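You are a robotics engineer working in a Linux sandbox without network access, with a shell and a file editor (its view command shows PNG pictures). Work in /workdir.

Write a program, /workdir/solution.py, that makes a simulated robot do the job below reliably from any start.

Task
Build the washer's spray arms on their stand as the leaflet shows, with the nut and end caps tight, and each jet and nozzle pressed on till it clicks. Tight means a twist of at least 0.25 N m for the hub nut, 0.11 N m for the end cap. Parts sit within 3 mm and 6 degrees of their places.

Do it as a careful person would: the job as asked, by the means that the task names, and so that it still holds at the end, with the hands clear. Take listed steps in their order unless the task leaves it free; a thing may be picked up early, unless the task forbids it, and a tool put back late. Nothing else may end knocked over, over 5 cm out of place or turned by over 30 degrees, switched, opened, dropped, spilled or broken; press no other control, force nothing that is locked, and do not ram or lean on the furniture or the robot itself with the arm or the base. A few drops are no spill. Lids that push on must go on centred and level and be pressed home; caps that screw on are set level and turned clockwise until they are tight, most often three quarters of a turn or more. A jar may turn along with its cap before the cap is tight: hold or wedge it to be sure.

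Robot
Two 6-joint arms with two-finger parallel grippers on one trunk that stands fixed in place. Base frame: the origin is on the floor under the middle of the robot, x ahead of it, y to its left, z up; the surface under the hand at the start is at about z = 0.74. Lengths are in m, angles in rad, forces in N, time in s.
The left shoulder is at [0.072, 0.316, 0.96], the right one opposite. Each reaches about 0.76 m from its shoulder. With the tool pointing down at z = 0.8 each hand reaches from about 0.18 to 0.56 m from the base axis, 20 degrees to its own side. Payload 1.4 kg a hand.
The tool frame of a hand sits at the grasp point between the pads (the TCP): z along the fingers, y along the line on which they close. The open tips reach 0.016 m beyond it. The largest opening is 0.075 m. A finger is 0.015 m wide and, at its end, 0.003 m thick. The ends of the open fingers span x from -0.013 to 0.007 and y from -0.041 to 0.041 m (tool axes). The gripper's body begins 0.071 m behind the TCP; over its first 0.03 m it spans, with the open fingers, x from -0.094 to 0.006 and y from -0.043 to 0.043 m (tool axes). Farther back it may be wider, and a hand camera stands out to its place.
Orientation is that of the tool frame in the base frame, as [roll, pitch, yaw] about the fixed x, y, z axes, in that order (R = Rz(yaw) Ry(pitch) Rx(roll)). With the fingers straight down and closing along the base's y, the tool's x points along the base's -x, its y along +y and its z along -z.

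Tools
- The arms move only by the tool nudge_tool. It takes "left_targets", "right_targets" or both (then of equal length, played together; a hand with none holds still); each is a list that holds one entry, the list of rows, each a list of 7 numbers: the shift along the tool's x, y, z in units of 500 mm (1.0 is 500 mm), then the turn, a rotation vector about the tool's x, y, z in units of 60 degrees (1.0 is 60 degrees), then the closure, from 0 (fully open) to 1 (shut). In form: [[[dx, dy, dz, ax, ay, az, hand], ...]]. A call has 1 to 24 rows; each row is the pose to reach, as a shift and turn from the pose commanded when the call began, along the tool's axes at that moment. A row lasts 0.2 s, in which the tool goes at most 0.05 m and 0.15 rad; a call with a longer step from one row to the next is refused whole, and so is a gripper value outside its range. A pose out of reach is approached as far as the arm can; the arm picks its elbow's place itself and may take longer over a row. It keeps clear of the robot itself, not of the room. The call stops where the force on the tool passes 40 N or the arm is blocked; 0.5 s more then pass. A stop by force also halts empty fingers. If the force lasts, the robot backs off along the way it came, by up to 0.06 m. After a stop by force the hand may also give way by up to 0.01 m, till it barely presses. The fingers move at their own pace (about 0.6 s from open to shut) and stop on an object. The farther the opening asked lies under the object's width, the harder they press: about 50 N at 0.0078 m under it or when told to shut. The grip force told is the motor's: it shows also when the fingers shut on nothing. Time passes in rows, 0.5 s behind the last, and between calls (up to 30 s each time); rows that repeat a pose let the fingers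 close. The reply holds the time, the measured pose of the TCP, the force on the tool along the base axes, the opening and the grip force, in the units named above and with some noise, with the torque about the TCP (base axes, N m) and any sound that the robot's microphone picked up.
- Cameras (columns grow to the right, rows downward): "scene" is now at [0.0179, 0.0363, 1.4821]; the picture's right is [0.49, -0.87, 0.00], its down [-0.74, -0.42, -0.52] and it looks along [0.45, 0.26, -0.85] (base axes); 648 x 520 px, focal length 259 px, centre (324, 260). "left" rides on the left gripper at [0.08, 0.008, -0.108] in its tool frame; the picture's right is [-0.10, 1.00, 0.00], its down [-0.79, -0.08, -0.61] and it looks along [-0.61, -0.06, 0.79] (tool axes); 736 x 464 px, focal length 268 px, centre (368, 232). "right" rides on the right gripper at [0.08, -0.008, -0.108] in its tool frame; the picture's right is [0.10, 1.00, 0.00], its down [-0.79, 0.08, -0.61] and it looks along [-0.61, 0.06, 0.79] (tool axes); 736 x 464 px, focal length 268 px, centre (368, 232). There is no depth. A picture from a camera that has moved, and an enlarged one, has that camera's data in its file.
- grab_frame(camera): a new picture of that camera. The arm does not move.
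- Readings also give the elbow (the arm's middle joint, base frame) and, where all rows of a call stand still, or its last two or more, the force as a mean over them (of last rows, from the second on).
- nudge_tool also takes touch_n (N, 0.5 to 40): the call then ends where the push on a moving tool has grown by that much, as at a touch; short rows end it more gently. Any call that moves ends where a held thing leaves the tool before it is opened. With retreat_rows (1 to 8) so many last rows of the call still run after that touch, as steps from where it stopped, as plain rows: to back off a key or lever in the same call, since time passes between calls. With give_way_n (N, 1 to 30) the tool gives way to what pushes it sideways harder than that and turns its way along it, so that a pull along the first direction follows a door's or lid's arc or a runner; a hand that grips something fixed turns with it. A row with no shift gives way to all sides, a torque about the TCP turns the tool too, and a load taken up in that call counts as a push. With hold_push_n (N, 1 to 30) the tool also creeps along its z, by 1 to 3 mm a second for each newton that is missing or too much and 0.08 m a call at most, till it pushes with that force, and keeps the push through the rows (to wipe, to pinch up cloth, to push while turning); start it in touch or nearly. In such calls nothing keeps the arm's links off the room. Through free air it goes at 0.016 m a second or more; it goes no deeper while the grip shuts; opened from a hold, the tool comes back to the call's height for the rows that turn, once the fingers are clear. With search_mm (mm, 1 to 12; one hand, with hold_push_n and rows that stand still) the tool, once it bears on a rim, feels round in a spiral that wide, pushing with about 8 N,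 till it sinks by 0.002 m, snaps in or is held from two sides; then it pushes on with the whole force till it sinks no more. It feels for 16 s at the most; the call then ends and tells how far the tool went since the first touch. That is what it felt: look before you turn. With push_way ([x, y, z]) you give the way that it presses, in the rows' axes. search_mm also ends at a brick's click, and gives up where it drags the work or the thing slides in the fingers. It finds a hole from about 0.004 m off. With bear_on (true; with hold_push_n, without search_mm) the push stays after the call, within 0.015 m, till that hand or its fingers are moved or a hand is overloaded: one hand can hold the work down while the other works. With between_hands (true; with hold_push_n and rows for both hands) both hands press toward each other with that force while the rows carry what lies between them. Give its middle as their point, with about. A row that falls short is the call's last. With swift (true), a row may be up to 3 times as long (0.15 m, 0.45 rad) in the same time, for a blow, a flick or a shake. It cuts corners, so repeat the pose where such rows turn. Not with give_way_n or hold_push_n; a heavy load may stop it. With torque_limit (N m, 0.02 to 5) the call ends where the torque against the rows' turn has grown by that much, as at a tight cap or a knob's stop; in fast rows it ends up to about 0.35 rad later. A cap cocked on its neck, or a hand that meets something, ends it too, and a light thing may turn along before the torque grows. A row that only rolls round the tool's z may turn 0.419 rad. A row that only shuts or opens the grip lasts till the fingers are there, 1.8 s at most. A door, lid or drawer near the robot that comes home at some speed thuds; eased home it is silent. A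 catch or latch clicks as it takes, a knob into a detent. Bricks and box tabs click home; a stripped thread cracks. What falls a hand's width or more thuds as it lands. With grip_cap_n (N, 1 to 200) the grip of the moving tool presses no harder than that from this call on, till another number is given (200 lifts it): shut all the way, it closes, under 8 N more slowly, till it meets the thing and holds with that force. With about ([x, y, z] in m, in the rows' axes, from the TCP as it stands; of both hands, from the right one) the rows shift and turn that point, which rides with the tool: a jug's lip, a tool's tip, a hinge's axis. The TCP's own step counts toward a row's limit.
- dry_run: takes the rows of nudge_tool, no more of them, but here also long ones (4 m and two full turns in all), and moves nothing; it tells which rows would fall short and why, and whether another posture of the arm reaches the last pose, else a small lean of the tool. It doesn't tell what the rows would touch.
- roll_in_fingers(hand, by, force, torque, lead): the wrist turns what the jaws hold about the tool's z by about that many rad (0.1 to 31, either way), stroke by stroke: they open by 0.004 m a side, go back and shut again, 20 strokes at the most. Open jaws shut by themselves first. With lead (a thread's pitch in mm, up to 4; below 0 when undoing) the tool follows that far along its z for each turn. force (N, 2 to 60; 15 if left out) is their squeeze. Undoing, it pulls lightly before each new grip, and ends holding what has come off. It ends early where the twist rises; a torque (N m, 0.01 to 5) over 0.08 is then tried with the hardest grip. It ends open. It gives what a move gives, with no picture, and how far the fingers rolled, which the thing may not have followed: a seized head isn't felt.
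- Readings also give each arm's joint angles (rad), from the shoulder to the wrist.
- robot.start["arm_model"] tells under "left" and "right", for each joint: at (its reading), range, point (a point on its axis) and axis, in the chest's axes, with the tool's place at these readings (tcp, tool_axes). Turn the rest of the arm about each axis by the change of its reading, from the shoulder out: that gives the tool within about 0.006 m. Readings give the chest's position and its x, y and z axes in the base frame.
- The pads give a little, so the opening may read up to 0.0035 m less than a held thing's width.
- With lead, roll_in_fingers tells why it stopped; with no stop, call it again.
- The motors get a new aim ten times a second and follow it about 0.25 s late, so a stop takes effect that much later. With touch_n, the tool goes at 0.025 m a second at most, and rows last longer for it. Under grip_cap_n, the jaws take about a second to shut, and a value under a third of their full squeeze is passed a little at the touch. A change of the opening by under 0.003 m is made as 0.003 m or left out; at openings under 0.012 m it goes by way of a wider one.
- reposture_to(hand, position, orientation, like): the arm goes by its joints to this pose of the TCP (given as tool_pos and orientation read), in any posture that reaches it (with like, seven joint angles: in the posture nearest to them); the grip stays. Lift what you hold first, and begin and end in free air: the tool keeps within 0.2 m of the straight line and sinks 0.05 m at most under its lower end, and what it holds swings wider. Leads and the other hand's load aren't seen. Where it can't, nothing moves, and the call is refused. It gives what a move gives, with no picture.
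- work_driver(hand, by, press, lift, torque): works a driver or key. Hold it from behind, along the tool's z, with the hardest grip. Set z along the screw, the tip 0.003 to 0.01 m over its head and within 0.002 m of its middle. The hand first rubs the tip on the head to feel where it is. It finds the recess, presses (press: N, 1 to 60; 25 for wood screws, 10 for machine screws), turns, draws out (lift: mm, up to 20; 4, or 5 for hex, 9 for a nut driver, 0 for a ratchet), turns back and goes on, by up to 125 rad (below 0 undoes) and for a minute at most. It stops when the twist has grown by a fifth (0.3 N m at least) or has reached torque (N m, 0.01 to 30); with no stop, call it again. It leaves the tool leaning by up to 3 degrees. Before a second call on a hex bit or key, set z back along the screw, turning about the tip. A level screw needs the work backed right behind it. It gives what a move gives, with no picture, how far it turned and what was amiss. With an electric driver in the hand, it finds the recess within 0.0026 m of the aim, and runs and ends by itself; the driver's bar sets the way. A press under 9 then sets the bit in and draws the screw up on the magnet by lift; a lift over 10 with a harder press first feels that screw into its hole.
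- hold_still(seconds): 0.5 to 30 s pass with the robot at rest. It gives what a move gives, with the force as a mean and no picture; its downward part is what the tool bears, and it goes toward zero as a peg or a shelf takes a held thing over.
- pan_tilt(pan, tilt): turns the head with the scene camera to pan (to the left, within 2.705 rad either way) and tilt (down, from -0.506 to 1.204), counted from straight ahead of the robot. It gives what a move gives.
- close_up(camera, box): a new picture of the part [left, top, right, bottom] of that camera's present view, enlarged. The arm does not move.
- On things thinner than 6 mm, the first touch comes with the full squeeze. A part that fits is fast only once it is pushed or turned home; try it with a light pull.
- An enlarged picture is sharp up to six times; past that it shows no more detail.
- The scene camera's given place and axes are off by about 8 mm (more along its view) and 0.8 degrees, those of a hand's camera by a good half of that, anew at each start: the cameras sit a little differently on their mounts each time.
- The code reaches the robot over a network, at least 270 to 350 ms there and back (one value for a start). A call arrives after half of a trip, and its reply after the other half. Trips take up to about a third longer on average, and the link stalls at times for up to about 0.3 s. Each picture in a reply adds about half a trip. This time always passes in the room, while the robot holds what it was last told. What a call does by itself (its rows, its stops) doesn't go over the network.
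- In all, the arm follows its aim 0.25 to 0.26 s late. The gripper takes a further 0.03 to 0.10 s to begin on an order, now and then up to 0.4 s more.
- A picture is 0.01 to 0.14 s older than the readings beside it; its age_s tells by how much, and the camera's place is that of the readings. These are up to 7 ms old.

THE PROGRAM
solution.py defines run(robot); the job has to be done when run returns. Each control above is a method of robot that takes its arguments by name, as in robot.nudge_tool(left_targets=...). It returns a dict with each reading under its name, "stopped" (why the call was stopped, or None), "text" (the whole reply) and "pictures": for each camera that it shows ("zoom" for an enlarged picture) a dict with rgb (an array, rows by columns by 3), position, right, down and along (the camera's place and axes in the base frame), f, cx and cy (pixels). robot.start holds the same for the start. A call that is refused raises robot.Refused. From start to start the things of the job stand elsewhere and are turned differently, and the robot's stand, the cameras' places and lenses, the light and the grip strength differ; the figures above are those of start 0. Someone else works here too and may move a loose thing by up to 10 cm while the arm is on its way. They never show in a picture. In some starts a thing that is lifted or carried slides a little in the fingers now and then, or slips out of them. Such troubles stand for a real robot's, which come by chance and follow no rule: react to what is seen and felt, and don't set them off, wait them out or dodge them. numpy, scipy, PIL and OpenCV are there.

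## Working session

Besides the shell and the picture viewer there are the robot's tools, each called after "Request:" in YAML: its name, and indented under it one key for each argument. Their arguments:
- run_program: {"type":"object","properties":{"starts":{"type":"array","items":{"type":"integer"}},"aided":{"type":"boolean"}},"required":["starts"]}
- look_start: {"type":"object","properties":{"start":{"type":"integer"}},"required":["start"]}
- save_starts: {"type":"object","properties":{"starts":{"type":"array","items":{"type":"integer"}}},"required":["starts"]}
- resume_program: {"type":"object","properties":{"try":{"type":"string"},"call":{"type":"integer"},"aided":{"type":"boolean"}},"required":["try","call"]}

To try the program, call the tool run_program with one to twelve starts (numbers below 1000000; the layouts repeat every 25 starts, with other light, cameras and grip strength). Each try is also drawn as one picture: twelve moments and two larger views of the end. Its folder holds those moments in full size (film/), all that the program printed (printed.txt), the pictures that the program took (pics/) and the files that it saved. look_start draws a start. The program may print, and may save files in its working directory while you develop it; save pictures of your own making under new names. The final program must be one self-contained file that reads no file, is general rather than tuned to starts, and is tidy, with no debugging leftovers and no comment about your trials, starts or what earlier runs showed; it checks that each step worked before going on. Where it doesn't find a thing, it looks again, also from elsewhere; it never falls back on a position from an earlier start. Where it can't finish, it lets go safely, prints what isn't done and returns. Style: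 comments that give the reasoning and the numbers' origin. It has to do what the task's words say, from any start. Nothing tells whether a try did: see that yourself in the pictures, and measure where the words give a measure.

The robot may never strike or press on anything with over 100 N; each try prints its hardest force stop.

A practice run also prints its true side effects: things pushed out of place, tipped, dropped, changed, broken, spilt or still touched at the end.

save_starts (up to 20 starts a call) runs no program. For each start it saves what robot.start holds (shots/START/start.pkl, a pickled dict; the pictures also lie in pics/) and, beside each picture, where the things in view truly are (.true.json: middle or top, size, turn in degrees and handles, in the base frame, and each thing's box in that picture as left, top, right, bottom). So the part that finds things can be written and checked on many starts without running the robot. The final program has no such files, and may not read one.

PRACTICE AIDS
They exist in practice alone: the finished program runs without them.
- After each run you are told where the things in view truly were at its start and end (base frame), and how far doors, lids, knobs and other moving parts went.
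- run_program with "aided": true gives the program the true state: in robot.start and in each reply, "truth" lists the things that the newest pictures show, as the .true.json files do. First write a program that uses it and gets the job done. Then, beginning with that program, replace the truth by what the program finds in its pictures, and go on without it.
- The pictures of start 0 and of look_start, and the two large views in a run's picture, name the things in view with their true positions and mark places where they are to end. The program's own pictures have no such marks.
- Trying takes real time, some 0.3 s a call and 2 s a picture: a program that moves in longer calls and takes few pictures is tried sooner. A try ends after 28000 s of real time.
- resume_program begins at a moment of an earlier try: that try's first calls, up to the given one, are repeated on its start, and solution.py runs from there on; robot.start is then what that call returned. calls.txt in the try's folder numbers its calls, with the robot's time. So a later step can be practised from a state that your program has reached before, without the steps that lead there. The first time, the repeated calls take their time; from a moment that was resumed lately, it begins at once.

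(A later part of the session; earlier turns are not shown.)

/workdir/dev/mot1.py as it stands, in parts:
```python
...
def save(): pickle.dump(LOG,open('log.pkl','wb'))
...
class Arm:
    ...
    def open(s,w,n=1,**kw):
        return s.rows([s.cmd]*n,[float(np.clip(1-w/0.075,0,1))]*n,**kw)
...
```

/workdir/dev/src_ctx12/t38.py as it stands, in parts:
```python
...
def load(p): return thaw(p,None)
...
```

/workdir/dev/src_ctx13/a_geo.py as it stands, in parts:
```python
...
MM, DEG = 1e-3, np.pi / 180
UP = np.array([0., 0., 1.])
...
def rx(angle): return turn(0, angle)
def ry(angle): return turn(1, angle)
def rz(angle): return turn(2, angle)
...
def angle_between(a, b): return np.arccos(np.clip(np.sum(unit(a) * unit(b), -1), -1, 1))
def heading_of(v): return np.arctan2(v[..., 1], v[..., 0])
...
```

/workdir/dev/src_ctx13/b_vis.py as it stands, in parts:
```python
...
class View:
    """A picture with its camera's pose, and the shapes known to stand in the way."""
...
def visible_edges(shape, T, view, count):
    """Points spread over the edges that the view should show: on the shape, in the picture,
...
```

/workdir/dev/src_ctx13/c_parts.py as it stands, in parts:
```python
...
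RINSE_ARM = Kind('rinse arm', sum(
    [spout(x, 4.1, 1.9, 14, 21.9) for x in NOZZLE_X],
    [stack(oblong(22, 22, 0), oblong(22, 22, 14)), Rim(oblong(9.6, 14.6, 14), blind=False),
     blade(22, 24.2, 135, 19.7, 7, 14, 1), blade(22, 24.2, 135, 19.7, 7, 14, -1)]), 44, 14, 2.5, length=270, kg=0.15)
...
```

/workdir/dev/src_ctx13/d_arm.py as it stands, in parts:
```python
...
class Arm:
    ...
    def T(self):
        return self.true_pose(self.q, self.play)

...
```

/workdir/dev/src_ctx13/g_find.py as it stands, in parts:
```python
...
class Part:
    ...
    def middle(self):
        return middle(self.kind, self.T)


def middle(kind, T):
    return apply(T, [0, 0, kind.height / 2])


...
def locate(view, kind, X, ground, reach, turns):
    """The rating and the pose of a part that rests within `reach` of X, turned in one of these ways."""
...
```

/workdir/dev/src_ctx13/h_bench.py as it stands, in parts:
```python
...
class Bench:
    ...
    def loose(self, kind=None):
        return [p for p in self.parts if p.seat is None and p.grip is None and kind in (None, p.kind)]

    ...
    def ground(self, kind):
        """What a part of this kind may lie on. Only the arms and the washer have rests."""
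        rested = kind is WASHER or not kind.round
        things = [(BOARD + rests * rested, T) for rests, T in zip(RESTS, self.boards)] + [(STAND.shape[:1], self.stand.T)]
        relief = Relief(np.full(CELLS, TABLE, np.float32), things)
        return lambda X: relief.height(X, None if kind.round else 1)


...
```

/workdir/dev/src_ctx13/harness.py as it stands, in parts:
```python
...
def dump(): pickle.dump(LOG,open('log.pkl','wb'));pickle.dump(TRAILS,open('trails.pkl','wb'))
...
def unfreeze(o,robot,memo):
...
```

View /workdir/pics/a.png

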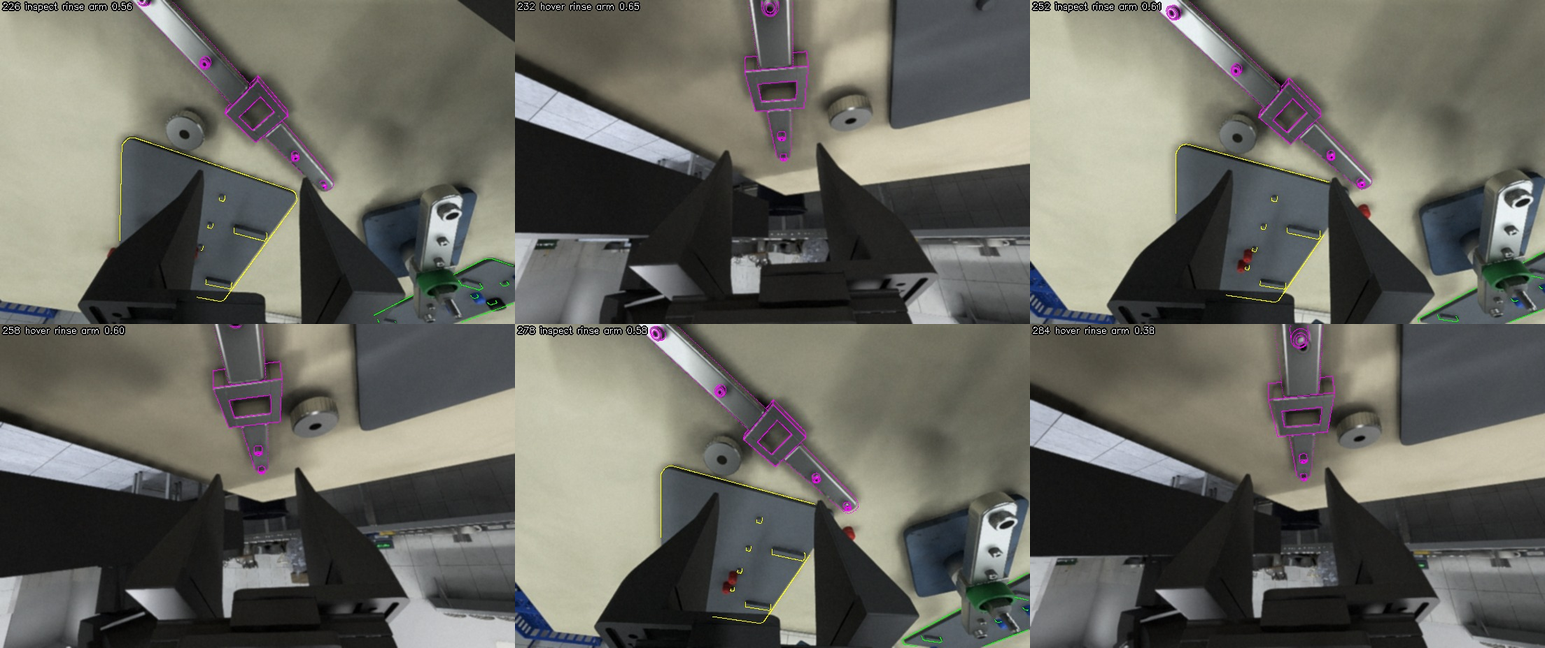

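```bash
cd /workdir/src; cat d_arm.py
```

```text
from c_parts import *
# ---------------------------------------------------------------- the arms
# Link lengths and ranges are those of robot.start["arm_model"]. Angles are kept in one
# convention for both arms: yaw, shoulder, elbow, wrist pitch, wrist yaw, roll.

SIDES = {'left': 1, 'right': -1}
UPPER_ARM, FOREARM, KINK = 0.264, np.hypot(0.245, 0.06), np.arctan2(0.06, 0.245)
LOWEST = np.array([-2.583, -1.536, 0.035, -1.536, -1.536, -2.059])
HIGHEST = np.array([3.019, 2.059, 3.054, 1.536, 1.536, 2.059])


def shoulder(side):
    return np.array([0.06, 0.3 * side, 0.96])


def forward(side, q):
    """The tool's pose by the drawing, with a point on each joint's axis and these axes."""
    R, p, points, axes = np.eye(3), shoulder(side), [], []
    for link, axis, angle in (((0, 0, 0), 2, q[0]), ((0.02, 0, 0), 1, q[1]),
                              ((0, 0, UPPER_ARM), 1, q[2] - np.pi / 2), ((0.245, 0, 0.06), 1, q[3]),
                              ((0.074, 0, 0), 2, -q[4]), ((0, 0, 0), 0, q[5])):
        p = p + R @ link
        points.append(p)
        axes.append(R[:, axis])
        R = R @ turn(axis, angle)
    axes[4] = -axes[4]
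    return pose(R @ ry(np.pi / 2), p + R @ [0.1663, 0, -0.044]), np.array(points), np.array(axes)


def inverse(side, T):
    """Joint angles for a pose or a stack of poses; NaN where the arm is too short."""
    R = T[..., :3, :3]
    wrist = T[..., :3, 3] - 0.1663 * R[..., 2] - 0.044 * R[..., 0] - shoulder(side)
    yaw = heading_of(wrist)
    M = rz(-yaw) @ R @ ry(-np.pi / 2)
    swing, pitch = -np.arcsin(np.clip(M[..., 1, 0], -1, 1)), np.arctan2(-M[..., 2, 0], M[..., 0, 0])
    N = rz(swing) @ ry(-pitch) @ M
    r, z = norm(wrist[..., :2]) - 0.02 - 0.074 * np.cos(pitch), wrist[..., 2] + 0.074 * np.sin(pitch)
    cos = (r * r + z * z - UPPER_ARM ** 2 - FOREARM ** 2) / (2 * UPPER_ARM * FOREARM)
    bend = np.where(np.abs(cos) <= 1, np.arccos(np.clip(cos, -1, 1)), np.nan)
    lean = np.arctan2(r, z) - np.arctan2(FOREARM * np.sin(bend), UPPER_ARM + FOREARM * np.cos(bend))
    return np.stack([yaw, lean, bend + KINK, pitch - lean - bend - KINK + np.pi / 2, swing,
                     np.arctan2(N[..., 2, 1], N[..., 1, 1])], -1)


def leeway(side, q):
    """The angle left to the nearest stop. An elbow that is nearly straight has little reach left
    for its angle, so there 40 mm of reach count as 1 rad."""
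    u = q * [-side, 1, 1, 1, 1, 1]
    left = np.minimum(np.minimum(u - LOWEST, HIGHEST - u).min(-1), 1.6 * (q[..., 2] - KINK) ** 2)
    return np.nan_to_num(left, nan=-1.)


def jacobian(side, q, point):
    _, points, axes = forward(side, q)
    return np.vstack([np.cross(axes, point - points).T, axes.T])


def weight_torques(side, q):
    """Rough torques of the links' own weight; the joints sag and rub in proportion."""
    T, P, axes = forward(side, q)
    torque = np.zeros(6)
    for middle, kg, n in (((P[1] + P[2]) / 2, 1.5, 2), ((P[2] + P[3]) / 2, 1., 3), (P[4], 0.6, 4),
                          (apply(T, [-0.04, 0, -0.1]), 0.8, 6)):
        torque[:n] += np.sum(axes[:n] * np.cross(middle - P[:n], -9.81 * kg * UP), 1)
    return torque


def swing(start, end, bulge, count):
    """Angles evenly from start to end; half way, the arm is stretched out by the angle `bulge`."""
    return np.linspace(start, end, count) + np.outer(np.sin(np.linspace(0, np.pi, count)), [0, bulge, -bulge, 0, 0, 0])


def pointing(heading, tilt=0.):
    """The tool's axes with the fingers `tilt` out from straight down toward `heading`.
    They close across the heading, and the camera is on the side they come from."""
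    return rz(heading) @ ry(-np.asarray(tilt)) @ np.diag([-1., 1, -1])


# A finger from its tip to its root: z, its span in x, its thickness (mm, tool axes).
FINGER = ((16, -7, 7, 3), (-20, -40, 7.5, 9), (-62, -100, 8, 22))
TIP = np.array([0, 0, 0.016])
OPEN = 0.075


def finger_shapes(width, margin=1.5):
    return [Solid(np.array([[x, side * (width / MM / 2 + y), z + margin] for z, back, front, thick in FINGER
                            for x in (back - margin, front + margin) for y in (-margin / 3, thick + margin)]) * MM)
            for side in (1, -1)]


class Arm:
    """One arm. `q` holds the motors' readings, `T` the tool's true pose as calibrated."""

    # What parts the readings from the truth, and the spread expected of each: joint offsets,
    # the camera's mount, the arm's place in the head camera's world, sag per N m, and backlash.
    OFFSET, MOUNT, BASE, SAG, BACKLASH = (slice(6 * i, 6 * i + 6) for i in range(5))
    SPREAD = np.r_[.03, .012, .012, [.045] * 3, .005, .004, .006, [.006] * 3, [.01] * 3, .008, .008, .014,
                   1e-5, .0006, .0006, [.004] * 3, [.001] * 6]
    USUAL = np.r_[np.zeros(18), np.array([0, .04, .02, .2, .15, 0, .12, .04, .04, .06, .16, .09]) * DEG]
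    MOST_MADE_UP = 0.15     # rad; see `believe`
    # A moving joint trails its command by about this much, because of its friction, and
    # comes to rest at random within about SCATTER of that.
    TRAIL = np.array([.45, .7, 1.05, 1.35, .95, .7]) * DEG
    TRAIL_PER_NM = np.array([0, .09, 0, 0, 0, 0]) * DEG
    STIFFNESS = np.array([80, 80, 80, 20, 10, 10])      # N m a rad, from force and lag under load
    SCATTER = np.array([.12, .35, .3, .4, .2, .2]) * DEG

    def __init__(self, robot, hand):
        self.robot, self.hand, self.side = robot, hand, SIDES[hand]
        self.believe(self.USUAL)
        self.friction = np.array([[1, 1.12, 1.15, 1, 1, 1], [1, 0.87, 0.82, 1, 1, 1]])     # backward, forward
        self.q, self.play = inverse(self.side, self.reading(robot.start)), np.zeros(6)
        self.mount = inv(self.reading(robot.start)) @ camera_pose(robot.start['pictures'][hand])
        self.whole = robot.start['pictures'][hand]
        self.closure, self.held, self.parked, self.other, self.clicks = 0., None, False, None, 0
        self.twisted, self.stops = False, []        # whether the last stop came from a torque limit; poses of other stops
        self.take(robot.start)
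        self.restate()

    def reading(self, reply):
        R = Rotation.from_euler('xyz', reply[self.hand + '_orientation']).as_matrix()
        return pose(R, reply[self.hand + '_tool_pos'])

    def note_pose(self, T):
        q = inverse(self.side, T)
        if not np.isnan(q).any():
            # Each gear lies on the side of its backlash that it was last driven to.
            self.q, self.play = q, np.clip(self.play + (q - self.q) / (0.15 * DEG), -1, 1)

    def take(self, reply):
        self.reply, self.width = reply, reply[self.hand + '_grip_width']
        self.clicks += 'snap' in reply['text'] or 'click' in reply['text']
        self.note_pose(self.reading(reply))
        return reply

    def call(self, name, **arguments):
        return self.take(getattr(self.robot, name)(**arguments))

    # -- readings and truth

    def believe(self, errors):
        """Takes these errors as the arm's. The hand cameras show that the tip's error is taken out
        again by one rigid motion, which suits the space before the shoulder. The joints make that
        motion up, but by a limited angle, so it fades where the elbow is nearly straight."""
        self.errors, centre = errors, pose(p=shoulder(self.side))
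        self.base = moved(centre, errors[self.BASE]) @ inv(centre)
        self.made_up = np.eye(4)
        postures = [np.array([yaw, lean, bend, np.pi - lean - bend, 0, 0])
                    for yaw in (-0.4, 0.4) for lean, bend in ((0.3, 2.), (0.3, 1.55), (0.85, 1.3))]
        read, true = (np.array([forward(self.side, q + k * self.twist(q, 0))[0][:3, 3] for q in postures]) for k in (0, 1))
        R = Rotation.align_vectors(read - read.mean(0), true - true.mean(0))[0].as_matrix()
        self.made_up = pose(R, read.mean(0) - R @ true.mean(0))

    def limited(self, change):
        return change / np.maximum(1, np.abs(change).max(-1, keepdims=True) / self.MOST_MADE_UP)

    def twist(self, q, play):
        """How far the joints truly are from these readings."""
        e, T = self.errors, forward(self.side, q)[0]
        J = jacobian(self.side, q, T[:3, 3])
        change = J.T @ np.linalg.solve(J @ J.T + 1e-4 * np.eye(6), diff(self.made_up @ T, T))
        return e[self.OFFSET] + e[self.SAG] * weight_torques(self.side, q) - e[self.BACKLASH] * play + self.limited(change)

    @property
    def lens(self):
        return moved(self.mount, self.errors[self.MOUNT])

    def true_pose(self, q, play):
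        return self.base @ forward(self.side, q + self.twist(q, play))[0]

    @property
    def T(self):
        return self.true_pose(self.q, self.play)

    def levers(self, point):
        """The Jacobian at a point that is given in the tool's axes."""
        q = self.q + self.twist(self.q, self.play)
        return jacobian(self.side, q, apply(forward(self.side, q)[0], point))

    def roughly(self, T):
        """Motor angles for a stack of true poses, leaving out sag and backlash."""
        true, plain = (inverse(self.side, inv(B) @ T) for B in (self.base, self.base @ self.made_up))
        change = np.where(np.isnan(plain[..., 2:3]), [0, -0.5, 1, -0.5, 0, 0], true - plain)
        return true - self.limited(change) - self.errors[self.OFFSET]

    def angles(self, T):
        true, q = inverse(self.side, inv(self.base) @ T), self.roughly(T)
        if leeway(self.side, q) < 0.02:
            raise Trouble('out of reach')
        for _ in range(4):
            q = true - self.twist(q, np.clip(self.play + (q - self.q) / (0.3 * DEG), -1, 1))
        return q

    # -- moving

    def restate(self, q=None):
        """Rows count from the last command, which no reply tells; this sets it anew."""
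        self.aim = self.q if q is None else q
        self.command = forward(self.side, self.aim)[0]
        self.call('reposture_to', hand=self.hand, position=self.command[:3, 3].tolist(),
                  orientation=Rotation.from_matrix(self.command[:3, :3]).as_euler('xyz').tolist(),
                  like=list(self.reply[self.hand + '_joint angles']))

    def relax(self):
        """Takes back a command that lies beyond what the hand touches."""
        here = forward(self.side, self.q)[0]
        self.rows(steps(self.command, here, 0.015, 0.1) + [here])

    def rows(self, poses, **options):
        """Plays commanded poses. Gives whether they all ran."""
        for i in range(0, len(poses), 24):
            offsets = [diff(inv(self.command) @ P, np.eye(4)) for P in poses[i:i + 24]]
            table = [[*(d[:3] / 0.5).tolist(), *(d[3:] / (60 * DEG)).tolist(), self.closure] for d in offsets]
            reply = self.call('nudge_tool', **{self.hand + '_targets': [table]}, **options)
            self.command = poses[i:i + 24][-1]
            self.aim = inverse(self.side, self.command)
            if reply['stopped'] or 'out of reach' in reply['text']:
                self.twisted = 'torque' in (reply['stopped'] or '')
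                self.stops += [] if self.twisted else [self.T]
                self.restate()
                return False
        return True

    def trail(self, q, way):
        friction = np.where(way > 0, self.friction[1], self.friction[0])
        return friction * (self.TRAIL + self.TRAIL_PER_NM * np.abs(weight_torques(self.side, q)))

    def droop(self, q):
        """How much the joints give under the held part's weight."""
        if self.held is None or not self.held.kind.kg:
            return 0
        return jacobian(self.side, q, forward(self.side, q)[0][:3, 3])[2] * 9.81 * self.held.kind.kg / self.STIFFNESS

    def follow(self, path, rest=2, **stop):
        """Leads the motors through these angles. Each command runs ahead of a moving joint by
        as much as friction holds it back; on a short way, by as much as it does already. A joint
        that is to stand still is slackened, or it would slip while the others move."""
        start, lag = self.q, self.aim - self.q - self.droop(self.q)
        lead = np.clip(lag, -0.35 * self.trail(start, -1), 0.35 * self.trail(start, 1))
        at, reversed_at, poses = start, start, [self.command]
        for q in path:
            moves, way = np.abs(q - at) > 0.12 * DEG, np.sign(q - at)
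            trail = self.trail(q, way)
            taut = (np.abs(q - start) < 3.5 * DEG) & (way * lag > 0.7 * trail)
            reversed_at = np.where(moves & (way * lead < 0), at, reversed_at)
            lead, at = np.where(moves, np.where(taut, lag, way * trail), lead), np.where(moves, q, at)
            aim = at + lead + self.droop(q)
            aim[2] = max(aim[2], KINK + 2 * DEG)
            poses += steps(poses[-1], forward(self.side, aim)[0], 0.049, 0.147)
        if not self.rows(poses[1:] + poses[-1:] * rest, **stop):
            if stop and self.twisted:
                return False
            raise Trouble('the %s arm was stopped on its way' % self.hand)
        TRAILS.append((self.side, start, at, lead, self.q, len(poses), path[-3:], self.held and self.held.kind.name))  #DBG
        # Friction differs from arm to arm; each long move tells a little more of it.
        felt = np.clip(np.sign(lead) * (at + lead - self.q) / self.trail(at, lead), 0.5, 1.5)
        self.friction *= np.where((np.abs(at - reversed_at) > 3 * DEG) & [lead < 0, lead > 0], felt, 1) ** 0.08
        return True

    def strain(self, goal):
        """A short move under load: the command stays as far ahead as the load has made it."""
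        command = forward(self.side, self.angles(goal) + self.aim - self.q)[0]
        if not self.rows(steps(self.command, command, 0.012, 0.06) + [command]):
            raise Trouble('the %s arm was stopped under its load' % self.hand)

    def sweep(self, start, end, bulge):
        """The angles of `swing`, as far apart as one row can go."""
        for n in itertools.count(2):
            path = swing(start, end, bulge, n)
            P = np.array([forward(self.side, q)[0] for q in path])
            E = inv(P[:-1]) @ P[1:]
            if norm(E[:, :3, 3]).max() < 0.046 and norm(rotvec(E[:, :3, :3])).max() < 0.138:
                return list(path[1:])

    def line(self, *goals, step=0.015, rest=2):
        """Straight from pose to pose."""
        poses = [self.T]
        for goal in goals:
            poses += steps(poses[-1], goal, step, 5 * step)
        self.follow([self.angles(P) for P in poses[1:]], rest)

    def dip(self, goal, point, tries=2):
        """Takes a point of the tool to its height in `goal` by the shoulder alone: however that
        joint sticks and slips, the point keeps to one arc. Gives how much too high it ends."""
        for again in range(tries):
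            high = (apply(self.T, point) - apply(goal, point))[2]
            if (high if again else abs(high)) < 1.2 * MM:
                break
            change = np.eye(6)[1] * high / -self.levers(point)[2, 1]
            self.follow(self.q + change * np.linspace(0, 1, 2 + int(abs(high) / 0.003))[1:, None])
            say('      dip', round(high / MM, 1), '->', mmdeg(apply(self.T, point) - apply(goal, point)), self.reply[self.hand + '_force'])  #DBG
        return (apply(self.T, point) - apply(goal, point))[2]

    def settle(self, goal, point, within, free_spin=False, tries=4):
        """Brings a point of the tool on to the arc along which `dip` takes it to its place in
        `goal`. A joint that starts to move jumps and stops a little at random, so only the
        fewest and finest that will do are used. A lean of 1 degree counts like 0.35 mm; a round
        part may spin almost freely."""
        weight = np.r_[1, 1, 0, np.array([0.35, 0.35, 0.15 if free_spin else 0.6]) * MM / DEG]
        for left in range(tries, -1, -1):
            T, J = self.T, self.levers(point)
            along_arc = weight[:, None] * (np.eye(6) - np.outer(J[:, 1] / J[2, 1], np.eye(6)[2]))
            miss = along_arc @ np.r_[apply(goal, point) - apply(T, point), diff(goal, T)[3:] * (1, 1, not free_spin)]
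            J, best, change = along_arc @ J, 0.8 * norm(miss) ** 2, None
            for used in map(np.array, itertools.product((False, True), repeat=6)):
                if used.any() and not used[1]:
                    d = np.zeros(6)
                    d[used] = np.linalg.lstsq(J[:, used], miss, rcond=0.01)[0]
                    d = np.sign(d) * np.maximum(np.abs(d), 1.1 * self.SCATTER)
                    cost = norm(J @ d - miss) ** 2 + np.sum((J * (self.SCATTER + 0.05 * np.abs(d)))[:, used] ** 2)
                    if cost < best:
                        best, change = cost, d
            if norm(miss) < within or change is None or not left:
                say('      settled', mmdeg(miss / np.where(weight, weight, 1)), 'high', mmdeg(apply(T, point) - apply(goal, point))[2])  #DBG
                return
            slack = self.errors[self.BACKLASH] * (np.sign(change) - self.play) * (change != 0)
            self.follow([self.q + change + slack])
            say('      settle', mmdeg(miss / np.where(weight, weight, 1)), (change / DEG).round(2))  #DBG

    def poise(self, goal, point, within, free_spin=False, least=0.001):
        """Settles at least so high over the goal, and near enough to dip."""
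        high = lambda: (apply(self.T, point) - apply(goal, point))[2]
        for _ in range(2):
            if not least + 0.001 < high() < 0.012:
                self.dip(shift(goal, 0.006 * UP), point, 1)
            self.settle(goal, point, within, free_spin)
            if least < high() < 0.016:
                break

    def bear(self, newtons, point):
        """Presses straight down at this point. The joints are springs, so each is commanded ahead
        by its share of the force's torque, and by its friction."""
        torque = -newtons * self.levers(point)[2]
        ahead = torque / self.STIFFNESS
        rub = np.sign(ahead) * np.minimum(2 * np.abs(ahead), self.trail(self.q, ahead))
        command = forward(self.side, self.q + ahead + rub)[0]
        return self.rows(steps(self.command, command, 0.008, 0.05) + [command] * 2)

    def jaws(self, width, **options):
        self.closure = float(np.clip(1 - width / OPEN, 0, 1))
        self.rows([self.command], **options)

    # -- seeing

    def look(self, X=None, span=None, hiders=()):
        """A picture, enlarged so that it is `span` high at the point X."""
        box = None
        if X is not None:
            c = apply(inv(self.T @ self.lens), X)
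            f, centre = self.whole['f'], (self.whole['cx'], self.whole['cy'])
            box = zoom_box(self.whole, c[:2] / c[2] * f + centre, span / c[2] * f)
        picture = snapshot(self.robot, self.hand, box)
        self.note_pose(camera_pose(picture) @ inv(self.mount))
        return View.of(picture, self.T @ self.lens, [(finger_shapes(self.width), self.T), *hiders])


def zoom_box(whole, middle, height):
    """A box of the whole picture's proportions; enlarging past six times brings nothing."""
    size = np.array(np.shape(whole['rgb'])[1::-1])
    half = size / 2 * np.clip(height / size[1], 1 / 5.8, 1)
    middle = np.clip(middle, half, size - half)
    return [int(round(b)) for b in (*(middle - half), *(middle + half))]


def snapshot(robot, camera, box=None):
    if box is None:
        return robot.grab_frame(camera=camera)['pictures'][camera]
    return robot.close_up(camera=camera, box=box)['pictures']['zoom']
```

```bash
cd /workdir/src; cat t70.py t38.py; cat b_vis.py
```

```text
from t38 import *
import glob,g_find
g_find.say=lambda *a:None
def lv(p):
    d=unfreeze(pickle.load(open(p,'rb')),None,{});d['view']=View(cv2.imdecode(d['image'],1).astype(np.float32),d['f'],d['centre'],d['T']);return d
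for n in '0635_inspect 0638_hover 0683_inspect 0686_hover 0700_inspect 0703_hover 0717_inspect 0720_hover 0734_inspect 0737_hover'.split():
    d=lv('/workdir/runs/037_start6/views/%s.pkl'%n);k=d['kind']
    r,T=locate(d['view'],k,middle(k,d['pose']),flat(TABLE),.016,attitudes(k,None));print(n,round(r,2),T[:3,2],round(angle_between(T[:3,2],UP)/DEG))
from fake import *
import gzip,l_job
exec(open('harness.py').read().split('class Spy')[0].replace("open('out.txt','w')","sys.stdout"))
from l_job import *
src=open('harness.py').read();exec(src[src.index('def unfreeze'):src.index('def keep')])
def load(p): return thaw(p,None)
if __name__=='__main__':
    job=load('/workdir/runs/030_start8/ck/0147.pkl');arm=job.arms[0];b=job.bench;rel=b.relief()
    print(arm.T,arm.q,arm.held.kind.name,b.stand.T[:3,3])
    hand = np.vstack(finger_points(arm.width, arm.width) + (BODY,));load_=apply(arm.held.grip, arm.held.kind.skin)
    for up in (0,.02,.04,.07,.1,.14,.19):
        a=raised(arm,arm.T,up);q=arm.roughly(a)
        print(up,a[:3,3],leeway(1,q),rel.gap(apply(a,hand),3),rel.gap(apply(a,load_),3),cramped(1,q,apply(a,BODY)))
from a_geo import *
# ---------------------------------------------------------------- shapes

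CREASE, OUTLINE, HOLE = range(3)


class Solid:
    """A convex piece. Its edges show as the outline, and where it folds by more than `crease`."""

    def __init__(self, points, crease=0.5, weight=1.):
        hull = ConvexHull(points)
        self.points, self.weight = points[hull.vertices], weight
        self.planes = np.unique(hull.equations.round(6), axis=0)
        normals = hull.equations[:, :3]
        face, corner = np.divmod(np.arange(3 * len(normals)), 3)
        other = hull.neighbors.ravel()
        fold = angle_between(normals[face], normals[other])
        keep = (face < other) & (fold > 2e-3)
        face, corner = face[keep], corner[keep]
        self.a, self.b = (points[hull.simplices[face, (corner + k) % 3]] for k in (1, 2))
        self.n1, self.n2, self.sharp = normals[face], normals[other[keep]], fold[keep] > crease

    def edges(self, eye):
        """Both ends, the outward direction and the sort of each edge that faces the eye."""
        f1, f2 = (np.sum((eye - self.a) * n, 1) > 0 for n in (self.n1, self.n2))
        k = (f1 != f2) | (f1 & f2 & self.sharp)
        return self.a[k], self.b[k], (self.n1 + self.n2)[k], np.where(f1 != f2, OUTLINE, CREASE)[k]

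    def hides(self, X, eye):
        """Which lines of sight pass through the piece (shrunk by 0.2 mm, to spare its own skin)."""
        near = X @ self.planes[:, :3].T + self.planes[:, 3] + 0.2 * MM
        far = self.planes[:, :3] @ eye + self.planes[:, 3] + 0.2 * MM
        t = near / np.where(np.abs(near - far) < 1e-12, 1e-12, near - far)
        enter = np.where(near > 0, np.where(far > 0, 2, t), 0).max(1)
        leave = np.where((far > 0) & (near <= 0), t, 1).min(1)
        return enter < leave


class Rim:
    """A level loop on a face that looks up (facing 1), down (-1) or outward (0): the rim of a
    hole, or a groove. A blind hole is darker than the face."""

    def __init__(self, points, facing=1, weight=2., blind=True):
        self.points, self.weight, self.sort = points, weight, HOLE if blind else CREASE
        self.normals = facing * UP if facing else unit(points - points.mean(0))

    def edges(self, eye):
        a, b = self.points, np.roll(self.points, -1, 0)
        k = np.sum(unit(eye - a) * self.normals, 1) > 0.15
        return a[k], b[k], (a.mean(0) - (a + b) / 2)[k], np.full(k.sum(), self.sort)

    def hides(self, X, eye):
        return np.zeros(len(X), bool)


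# The builders take millimetres.
def circle(r, z, x=0., n=32):
    a = np.arange(n) * 2 * np.pi / n
    return np.c_[x + r * np.cos(a), r * np.sin(a), np.full(n, z)] * MM


def oblong(a, b, z, r=0.):
    """A rectangle of half sides a and b, its corners rounded by r."""
    t = np.linspace(0, np.pi / 2, 6 if r else 1)
    return np.vstack([np.c_[sx * (a - r) + r * np.cos(t + k * np.pi / 2),
                            sy * (b - r) + r * np.sin(t + k * np.pi / 2), np.full(len(t), z)]
                      for k, (sx, sy) in enumerate(((1, 1), (-1, 1), (-1, -1), (1, -1)))]) * MM


def lathe(*profile, x=0., n=32, **looks):
    return Solid(np.vstack([circle(r, z, x, n) for r, z in profile]), **looks)


def stack(*layers, **looks):
    return Solid(np.vstack(layers), **looks)


# ---------------------------------------------------------------- pictures

def camera_pose(picture):
    axes = np.c_[picture['right'], picture['down'], picture['along']]
    return pose(rotm(rotvec(axes)), picture['position'])


class View:
    """A picture with its camera's pose, and the shapes known to stand in the way."""

    def __init__(self, image, f, centre, T, hiders=(), valid=None):
        self.image, self.f, self.centre, self.T = image, f, np.asarray(centre), T
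        self.hiders, self.size = list(hiders), np.array(image.shape[1::-1])
        self.valid = np.ones(image.shape[:2], np.uint8) if valid is None else valid

    @classmethod
    def of(cls, picture, T, hiders=()):
        image = cv2.GaussianBlur(np.asarray(picture['rgb'], np.float32), (0, 0), 0.7)
        return cls(image, picture['f'], (picture['cx'] - 0.5, picture['cy'] - 0.5), T, hiders)

    @property
    def eye(self):
        return self.T[:3, 3]

    def project(self, X):
        c = apply(inv(self.T), X)
        return c[..., :2] / np.maximum(c[..., 2:], 1e-3) * self.f + self.centre

    def ray(self, uv):
        uv = (np.asarray(uv, float) - self.centre) / self.f
        return np.concatenate([uv, np.ones_like(uv[..., :1])], -1) @ self.T[:3, :3].T

    def on_level(self, uv, z):
        d = self.ray(uv)
        return self.eye + d * (z - self.eye[2]) / d[..., 2:]

    def shows(self, uv):
        inside = np.all((uv > 2) & (uv < self.size - 3), -1)
        u, v = np.moveaxis(np.clip(uv, 0, self.size - 1).astype(int), -1, 0)
        return inside & (self.valid[v, u] > 0)

    def patch(self, X, half, grain, along=None):
        """What a camera at the same place would show round X, with `grain` metres a pixel: aimed
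        at X, or along a given way. Straight down gives a plan, in which sizes are true."""
        along = unit(X - self.eye) if along is None else along
        down = unit(np.cross(along, self.T[:3, 0]))
        R = np.c_[np.cross(down, along), down, along]
        at, n = (X - self.eye) @ R / grain, 2 * int(half / grain) + 1
        lens = lambda f, c: np.array([[f, 0, c[0]], [0, f, c[1]], [0, 0, 1]])
        H = lens(self.f, self.centre) @ self.T[:3, :3].T @ R @ np.linalg.inv(lens(at[2], n // 2 - at))
        depth = max((X - self.eye) @ self.T[:3, 2], 0.05)
        smooth = cv2.GaussianBlur(self.image, (0, 0), 0.55 * self.f * grain / depth)
        flags = cv2.INTER_LINEAR | cv2.WARP_INVERSE_MAP
        image = cv2.warpPerspective(smooth, H, (n, n), flags=flags, borderMode=cv2.BORDER_REPLICATE)
        valid = cv2.erode(cv2.warpPerspective(self.valid, H, (n, n), flags=flags), np.ones((5, 5)))
        view = View(image, at[2], n // 2 - at[:2], pose(R, self.eye), (), valid)
        for shape, T in self.hiders:
            corners = [view.project(apply(T, piece.points)) for piece in shape]
            pieces = [piece for piece, uv in zip(shape, corners) if uv.max(0).min() > 0 and uv.min(0).max() < n]
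            view.hiders += [(pieces, T)] if pieces else []
        return view

    def behind(self, hiders):
        return View(self.image, self.f, self.centre, self.T, hiders, self.valid)


def sample(image, uv):
    m = uv.astype(np.float32).reshape(-1, uv.shape[-2], 2)
    out = cv2.remap(image, m[..., 0], m[..., 1], cv2.INTER_LINEAR, borderMode=cv2.BORDER_REPLICATE)
    return out.reshape(uv.shape[:-1] + image.shape[2:])


def visible_edges(shape, T, view, count):
    """Points spread over the edges that the view should show: on the shape, in the picture,
    the outward normal there, and the sort of edge."""
    eye = apply(inv(T), view.eye)
    edges = [piece.edges(eye) for piece in shape]
    owner = np.repeat(np.arange(len(shape)), [len(e[0]) for e in edges])
    a, b, out, sort = (np.concatenate(column) for column in zip(*edges))
    if not len(a):
        return a, a[:, :2], a[:, :2], sort
    seen = norm(np.cross(b - a, unit(a - eye))) / norm(a - eye)
    length = np.r_[0, np.cumsum(seen * np.array([piece.weight for piece in shape])[owner])]
    at = (np.arange(count) + 0.5) / count * length[-1]
    k = np.searchsorted(length, at) - 1
    X = a[k] + (b - a)[k] * ((at - length[k]) / np.diff(length)[k])[:, None]
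    W = apply(T, X)
    uv = view.project(W)
    along, outward = (view.project(apply(T, X + 1e-4 * unit(d[k]))) - uv for d in (b - a, out))
    normal = unit(along[:, ::-1] * [1, -1])
    normal[np.sum(normal * outward, 1) < 0] *= -1
    ok = view.shows(uv) & ((W - view.eye) @ view.T[:3, 2] > 0.02)
    for i, piece in enumerate(shape):
        test = ok & (owner[k] != i)
        ok[test] = ~piece.hides(X[test], eye)
    for other, place in view.hiders:
        there, from_there = apply(inv(place), W), apply(inv(place), view.eye)
        for piece in other:
            ok[ok] = ~piece.hides(there[ok], from_there)
    return X[ok], uv[ok], normal[ok], sort[k][ok]


def gradient(image):
    return [cv2.Sobel(image, cv2.CV_32F, *d, scale=1 / 8) for d in ((1, 0), (0, 1))]


class Search:
    """Slides a shape's edges over a patch and rates how well their directions agree with the
    picture's, from 0 for chance to 1. Contrast counts only up to a few grey levels a pixel,
    so dim edges weigh as much as highlights. `tint` mixes the colours so that the part is
    brighter than its ground; then its outline has a known sign, as the rim of a hole has.
    The rating falls if less than the share `least` of the edges is in view."""

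    def __init__(self, patch, tint=None, floor=1.5, least=0.125):
        self.patch, self.tinted, self.least = patch, tint is not None, least
        gx, gy = gradient(patch.image)
        power = (gx * gx + gy * gy).mean(2) + floor ** 2
        fields = [((gx * gx - gy * gy).mean(2) / power, 2 * (gx * gy).mean(2) / power)]
        for mix in (tint if self.tinted else (0, 0, 0), (1 / 3,) * 3):
            x, y = gx @ np.float32(mix), gy @ np.float32(mix)
            size = -np.sqrt(x * x + y * y + floor ** 2)
            fields.append((x / size, y / size))
        self.fields = [np.dstack(f) * patch.valid[..., None] for f in fields]

    def map(self, shape, T, reach, count=160):
        """The rating for each shift by up to `reach` pixels."""
        _, uv, normal, sort = visible_edges(shape, T, self.patch, count)
        if not self.tinted:
            sort = np.where(sort == OUTLINE, CREASE, sort)
        doubled = np.c_[normal[:, 0] ** 2 - normal[:, 1] ** 2, 2 * normal.prod(1)]
        weights = np.where(sort[:, None] == CREASE, doubled, normal).astype(np.float32)
        fields = [np.pad(f, ((reach,) * 2, (reach,) * 2, (0, 0))) for f in self.fields]
        n = 2 * reach + 1
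        total = np.zeros((n, n), np.float32)
        for (u, v), w, s in zip(np.rint(uv).astype(int), weights, sort):
            total += fields[s][v:v + n, u:u + n] @ w
        return total / max(len(uv), count * self.least)

    def best(self, shape, T, reach, count=160):
        """The best rating within `reach` metres across the line of sight, and its pose."""
        view = self.patch
        grain = (T[:3, 3] - view.eye) @ view.T[:3, 2] / view.f
        pixels = int(reach / grain)
        rating = self.map(shape, T, pixels, count)
        v, u = np.unravel_index(rating.argmax(), rating.shape)
        return rating.max(), shift(T, view.T[:3, :2] @ [u - pixels, v - pixels] * grain)


def nearest_edges(view, uv, normal, sort, reach, tint):
    """The sharpest edge within `reach` pixels across each point, nearer ones preferred;
    and its strength in grey levels a pixel."""
    step = max(0.5, reach / 16)
    d = np.arange(-reach - 2 * step, reach + 2.01 * step, step)
    line = uv[:, None] + d[:, None] * normal[:, None]
    aside = max(1, step) * normal[:, None, ::-1] * [-1, 1]
    profile = sum(sample(view.image, line + k * aside) for k in (-1, 0, 1)) / 3
    drop = (profile[:, :-2] - profile[:, 2:]) / 2 / min(step, 1.5)
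    slope = norm(drop) / np.sqrt(3)
    slope[sort == HOLE] = np.maximum(drop[sort == HOLE].mean(2), 0)
    if tint is not None:
        slope[sort == OUTLINE] = np.maximum(drop[sort == OUTLINE] @ tint, 0)
    d, mid = d[2:-2], slope[:, 1:-1]
    peak = (mid >= slope[:, :-2]) & (mid > slope[:, 2:])
    k = np.where(peak, np.sqrt(mid) * np.exp(-0.7 * (d / reach) ** 2), 0).argmax(1)
    rows = np.arange(len(k))
    left, top, right = (slope[rows, k + i] for i in range(3))
    fine = np.clip(0.5 * (left - right) / np.minimum(left - 2 * top + right, -1e-6), -0.5, 0.5)
    return uv + (d[k] + step * fine)[:, None] * normal, np.where(peak[rows, k], top, 0)


def refine(views, shape, T, expected, prior, reaches, tint=None, count=300):
    """Pulls the pose on to the pictures' edges, with an ever shorter reach (Gauss-Newton,
    with outliers weighed down). Gives the pose, the share of edge points met, and the
    pose's weight matrix."""
    H, share = prior, 0.
    for reach in reaches:
        found = []
        for view in views:
            X, uv, normal, sort = visible_edges(shape, T, view, count)
            if len(X) >= 8:
                pixels = max(2., reach * view.f / norm(apply(T, X.mean(0)) - view.eye))
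                at, slope = nearest_edges(view, uv, normal, sort, pixels, tint)
                found.append((view, X, at, normal, np.clip(slope - 0.5, 0, 1), pixels))
        for tolerance in (0.6, 0.4, 0.25, 0.18) if found else ():
            H, pull, met = prior.copy(), -prior @ diff(T, expected), []
            for view, X, at, normal, trust, pixels in found:
                W = apply(T, X)
                miss = np.sum((at - view.project(W)) * normal, 1)
                c = apply(inv(view.T), W)
                g = np.c_[normal, -np.sum(normal * c[:, :2], 1) / c[:, 2]] * view.f / c[:, 2:]
                g = g @ view.T[:3, :3].T
                J = np.c_[g, np.cross(W - T[:3, 3], g)]
                scale = max(0.5, pixels * tolerance)
                # Neighbouring points err alike, so a picture counts as 40 points at most.
                w = trust / (1 + (miss / scale) ** 2) ** 2 / scale ** 2 * min(1, 40 / len(miss))
                H += J.T @ (J * w[:, None])
                pull += J.T @ (miss * w)
                met.append((np.abs(miss) < max(1., 0.3 * pixels)) & (trust > 0.3))
            T, share = moved(T, np.linalg.solve(H, pull)), np.concatenate(met).mean()
    return T, share, H
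```

```bash
cd /workdir/src; cat > t73.py <<'E'
# arm fits on saved inspect views against the truth
from t38 import *
import glob,g_find,time
g_find.say=lambda *a:None
def lv(p):
    d=unfreeze(pickle.load(open(p,'rb')),None,{});d['view']=View(cv2.imdecode(d['image'],1).astype(np.float32),d['f'],d['centre'],d['T']);return d
def cases(runs):
    for run in runs:
        L={n:r for n,_,_,r in pickle.load(open(run+'/log.pkl','rb'))}
        cks=sorted(glob.glob(run+'/ck/*.pkl'))
        for p in sorted(glob.glob(run+'/views/*_inspect.pkl')):
            n=int(os.path.basename(p)[:4]);d=pickle.load(open(p,'rb'))
            if 'arm' not in d['kind'][1]: continue
            t=[t for t in L.get(n,{}).get('truth') or [] if t['name']==d['kind'][1]]
            if not t: continue
            ck=[c for c in cks if int(os.path.basename(c)[:4])<=n]
            yield p,t[0],ck[-1] if ck else None
if __name__=='__main__':
    runs=[r for r in sorted(glob.glob('/workdir/runs/0[2-4]*_start*')) if os.path.exists(r+'/log.pkl')]
    out=[(p,t,ck) for p,t,ck in cases(runs)]
    pickle.dump(out,open('/tmp/armcases.pkl','wb'))
    for p,t,ck in out:
        d=unfreeze(pickle.load(open(p,'rb')),None,{});T=d['pose'];tilt=angle_between(T[:3,2],UP)/DEG
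        if t['tilt']>1 or tilt>3: print(p[14:],t['name'],t['centre'],t['tilt'],t['yaw'],'| fit',middle(d['kind'],T).round(3),round(tilt),'pitch',round(np.arcsin(T[2,0])/DEG,1))
    print(len(out))
E
python t73.py
```

```text
029_start3/views/0114_inspect.pkl wash arm [0.545, 0.34, 0.772] 0 0.0 | fit [0.543 0.343 0.766] 3 pitch 0.1
030_start0/views/0248_inspect.pkl rinse arm [0.56, 0.019, 0.761] 4 -160.0 | fit [0.567 0.024 0.764] 3 pitch -1.1
030_start0/views/0250_inspect.pkl rinse arm [0.56, 0.019, 0.761] 4 -160.0 | fit [0.57  0.022 0.762] 6 pitch -1.0
031_start4/views/0099_inspect.pkl wash arm [0.491, 0.304, 0.767] 42 0.0 | fit [0.489 0.311 0.767] 42 pitch -1.2
031_start4/views/0298_inspect.pkl wash arm [0.375, -0.024, 0.755] 180 26.0 | fit [0.57  0.345 0.772] 44 pitch -0.4
031_start4/views/0300_inspect.pkl wash arm [0.375, -0.024, 0.755] 180 26.0 | fit [0.601 0.341 0.772] 34 pitch -2.5
031_start4/views/0313_inspect.pkl wash arm [0.375, -0.024, 0.755] 180 26.0 | fit [ 0.382 -0.02   0.755] 2 pitch -0.2
033_start4/views/0098_inspect.pkl wash arm [0.491, 0.304, 0.767] 42 0.0 | fit [0.49  0.312 0.767] 42 pitch -0.8
033_start5/views/0200_inspect.pkl rinse arm [0.538, -0.086, 0.763] 42 179.0 | fit [ 0.535 -0.087  0.766] 42 pitch -1.5
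035_start11/views/0124_inspect.pkl wash arm [0.495, 0.289, 0.765] 26 171.0 | fit [0.494 0.297 0.758] 26 pitch 0.8
035_start12/views/0095_inspect.pkl rinse arm [0.551, -0.379, 0.76] 25 -179.0 | fit [ 0.556 -0.375  0.755] 25 pitch -1.6
035_start15/views/0267_inspect.pkl rinse arm [0.353, -0.024, 0.751] 0 0.0 | fit [ 0.357 -0.021  0.743] 5 pitch 0.7
035_start6/views/0223_inspect.pkl rinse arm [0.378, 0.011, 0.751] 0 -46.0 | fit [0.441 0.445 0.774] 42 pitch 1.3
035_start6/views/0225_inspect.pkl rinse arm [0.378, 0.011, 0.751] 0 -46.0 | fit [0.382 0.428 0.774] 34 pitch -0.2
035_start6/views/0237_inspect.pkl rinse arm [0.378, 0.011, 0.751] 0 -46.0 | fit [0.443 0.443 0.774] 31 pitch -0.0
035_start6/views/0239_inspect.pkl rinse arm [0.378, 0.011, 0.751] 0 -46.0 | fit [0.422 0.473 0.775] 44 pitch -1.3
035_start6/views/0302_inspect.pkl rinse arm [0.378, 0.011, 0.751] 0 -46.0 | fit [0.653 0.429 0.761] 41 pitch 1.3
035_start6/views/0314_inspect.pkl rinse arm [0.378, 0.011, 0.751] 0 -46.0 | fit [0.438 0.448 0.774] 36 pitch -0.6
035_start6/views/0316_inspect.pkl rinse arm [0.378, 0.011, 0.751] 0 -46.0 | fit [0.426 0.404 0.77 ] 25 pitch -5.8
035_start6/views/0336_inspect.pkl rinse arm [0.378, 0.011, 0.751] 0 -46.0 | fit [0.653 0.431 0.76 ] 41 pitch 0.4
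036_start17/views/0218_inspect.pkl rinse arm [0.535, -0.087, 0.762] 5 26.0 | fit [ 0.528 -0.098  0.763] 8 pitch -1.5
036_start19/views/0189_inspect.pkl rinse arm [0.545, -0.117, 0.768] 0 -2.0 | fit [ 0.542 -0.112  0.763] 3 pitch -0.3
036_start6/views/0233_inspect.pkl rinse arm [0.556, 0.287, 0.77] 90 41.0 | fit [0.112 0.497 0.764] 11 pitch -7.7
036_start6/views/0235_inspect.pkl rinse arm [0.556, 0.287, 0.77] 90 41.0 | fit [0.127 0.508 0.765] 22 pitch -1.0
036_start6/views/0393_inspect.pkl rinse arm [0.556, 0.287, 0.77] 90 41.0 | fit [0.118 0.508 0.766] 2 pitch 1.2
036_start6/views/0395_inspect.pkl rinse arm [0.556, 0.287, 0.77] 90 41.0 | fit [0.117 0.506 0.765] 3 pitch -0.9
037_start25/views/0226_inspect.pkl rinse arm [0.56, 0.019, 0.761] 4 -160.0 | fit [0.56  0.022 0.764] 2 pitch -0.7
037_start25/views/0228_inspect.pkl rinse arm [0.56, 0.019, 0.761] 4 -160.0 | fit [0.558 0.016 0.764] 3 pitch -1.3
037_start29/views/0116_inspect.pkl wash arm [0.491, 0.304, 0.767] 42 0.0 | fit [0.49  0.303 0.769] 43 pitch -1.3
041_start30/views/0202_inspect.pkl rinse arm [0.538, -0.085, 0.763] 42 179.0 | fit [ 0.541 -0.085  0.761] 43 pitch 0.3
041_start30/views/0214_inspect.pkl rinse arm [0.538, -0.085, 0.763] 42 179.0 | fit [ 0.541 -0.091  0.767] 45 pitch 0.6
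041_start30/views/0238_inspect.pkl rinse arm [0.537, -0.082, 0.761] 32 -180.0 | fit [ 0.545 -0.083  0.754] 33 pitch 0.7
041_start36/views/0134_inspect.pkl wash arm [0.495, 0.289, 0.765] 26 171.0 | fit [0.503 0.292 0.758] 26 pitch 0.7
041_start37/views/0188_inspect.pkl rinse arm [0.551, -0.379, 0.76] 25 -179.0 | fit [ 0.552 -0.399  0.755] 25 pitch -1.9
041_start42/views/0238_inspect.pkl rinse arm [0.535, -0.087, 0.762] 5 26.0 | fit [ 0.534 -0.093  0.765] 19 pitch -0.5
041_start42/views/0253_inspect.pkl rinse arm [0.535, -0.087, 0.762] 5 26.0 | fit [ 0.534 -0.093  0.764] 17 pitch -0.0
041_start42/views/0274_inspect.pkl rinse arm [0.531, -0.073, 0.762] 5 30.0 | fit [ 0.529 -0.08   0.765] 16 pitch -0.5
041_start42/views/0311_inspect.pkl rinse arm [0.162, -0.095, 0.751] 0 87.0 | fit [0.477 0.28  0.761] 42 pitch 0.8
041_start42/views/0313_inspect.pkl rinse arm [0.162, -0.095, 0.751] 0 87.0 | fit [0.494 0.28  0.762] 52 pitch -2.2
041_start42/views/0356_inspect.pkl rinse arm [0.162, -0.095, 0.751] 0 87.0 | fit [0.327 0.209 0.774] 43 pitch -0.0
157
```

```bash
cd /workdir/src; cat > t74.py <<'E'
from t73 import *
from dbg import mont
from PIL import Image
job=load('/workdir/runs/041_start42/ck/0234.pkl');b=job.bench
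part=b.loose(RINSE_ARM)[0];print(part.middle,heading_of(part.T[:3,0])/DEG,part.T[:3,2])
ims=[]
for n in ('0238_inspect','0241_hover','0253_inspect'):
    d=lv('/workdir/runs/041_start42/views/%s.pkl'%n);k=d['kind'];T=d['pose'];v=d['view']
    print(n,middle(k,T),heading_of(T[:3,0])/DEG,T[:3,2])
    res=[]
    for pitch in (-6,-3,0,3,6):
      for roll in (-22,-11,0,11,22):
        turns=[rz(heading_of(T[:3,0])+y*DEG)@ry(pitch*DEG)@rx(roll*DEG) for y in (-2,0,2)]
        r,P=locate(v,k,middle(k,T),b.ground(k),.016,turns);res.append((r,pitch,roll,P))
    res.sort(key=lambda x:-x[0])
    for r,p,ro,P in res[:6]: print('   ',round(r,2),p,ro,middle(k,P),round(heading_of(P[:3,0])/DEG,1),'pitch',round(np.arcsin(P[2,0])/DEG,1),'roll',round(np.arcsin(P[2,1])/DEG,1))
    im=np.clip(v.image,0,255).astype(np.uint8).copy()
    for u in visible_edges(k.shape,res[0][3],v,1500)[1]: im[int(round(u[1])),int(round(u[0]))]=(255,0,255)
    ims.append(im)
Image.fromarray(np.vstack([np.hstack(ims[:2])])).save('/workdir/pics/a.png')
E
python t74.py
```

```text
[ 0.5309 -0.0919  0.7643] 24.206419475983022 [0.0317 0.0367 0.9988]
0238_inspect [ 0.5335 -0.0934  0.7652] 27.666009563935614 [ 0.1552 -0.2799  0.9474]
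    0.74 3 0 [ 0.5389 -0.0921  0.7558] 26.4 pitch -4.2 roll 1.6
    0.74 6 0 [ 0.539  -0.092   0.7557] 26.4 pitch -4.2 roll 2.5
    0.74 3 11 [ 0.5388 -0.0921  0.7559] 26.4 pitch -4.3 roll 2.5
    0.73 6 11 [ 0.5388 -0.0922  0.756 ] 26.2 pitch -4.2 roll 1.1
    0.72 6 -11 [ 0.5374 -0.0928  0.7581] 26.5 pitch -4.8 roll 1.7
    0.69 3 -11 [ 0.5382 -0.0924  0.7569] 25.8 pitch -4.5 roll 0.8
0241_hover [ 0.5332 -0.0979  0.7643] 27.558204894687353 [ 0.154  -0.2734  0.9495]
    0.63 3 11 [ 0.5381 -0.0908  0.7566] 26.7 pitch -4.3 roll 2.3
    0.62 6 0 [ 0.5382 -0.0907  0.7565] 26.7 pitch -4.3 roll 2.2
    0.62 3 0 [ 0.5381 -0.0908  0.7565] 26.7 pitch -4.2 roll 2.7
    0.61 6 11 [ 0.5381 -0.0908  0.7565] 26.7 pitch -4.2 roll 2.3
    0.6 3 -11 [ 0.5373 -0.0918  0.7576] 27.1 pitch -4.4 roll 1.8
    0.48 3 22 [ 0.5333 -0.0948  0.7626] 28.3 pitch -6.2 roll 4.3
0253_inspect [ 0.534  -0.0933  0.7643] 28.282011339116963 [ 0.1354 -0.2506  0.9586]
    0.73 6 0 [ 0.5398 -0.092   0.7545] 26.4 pitch -4.0 roll 1.1
    0.73 3 11 [ 0.5397 -0.092   0.7546] 26.5 pitch -4.1 roll 1.2
    0.73 3 0 [ 0.5397 -0.092   0.7546] 26.5 pitch -4.1 roll 1.9
    0.73 6 11 [ 0.5396 -0.0921  0.7549] 26.4 pitch -4.1 roll 1.0
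    0.73 6 -11 [ 0.539  -0.0923  0.7557] 26.7 pitch -4.2 roll 2.0
    0.73 3 -11 [ 0.539  -0.0924  0.7557] 26.6 pitch -4.3 roll 1.7
```

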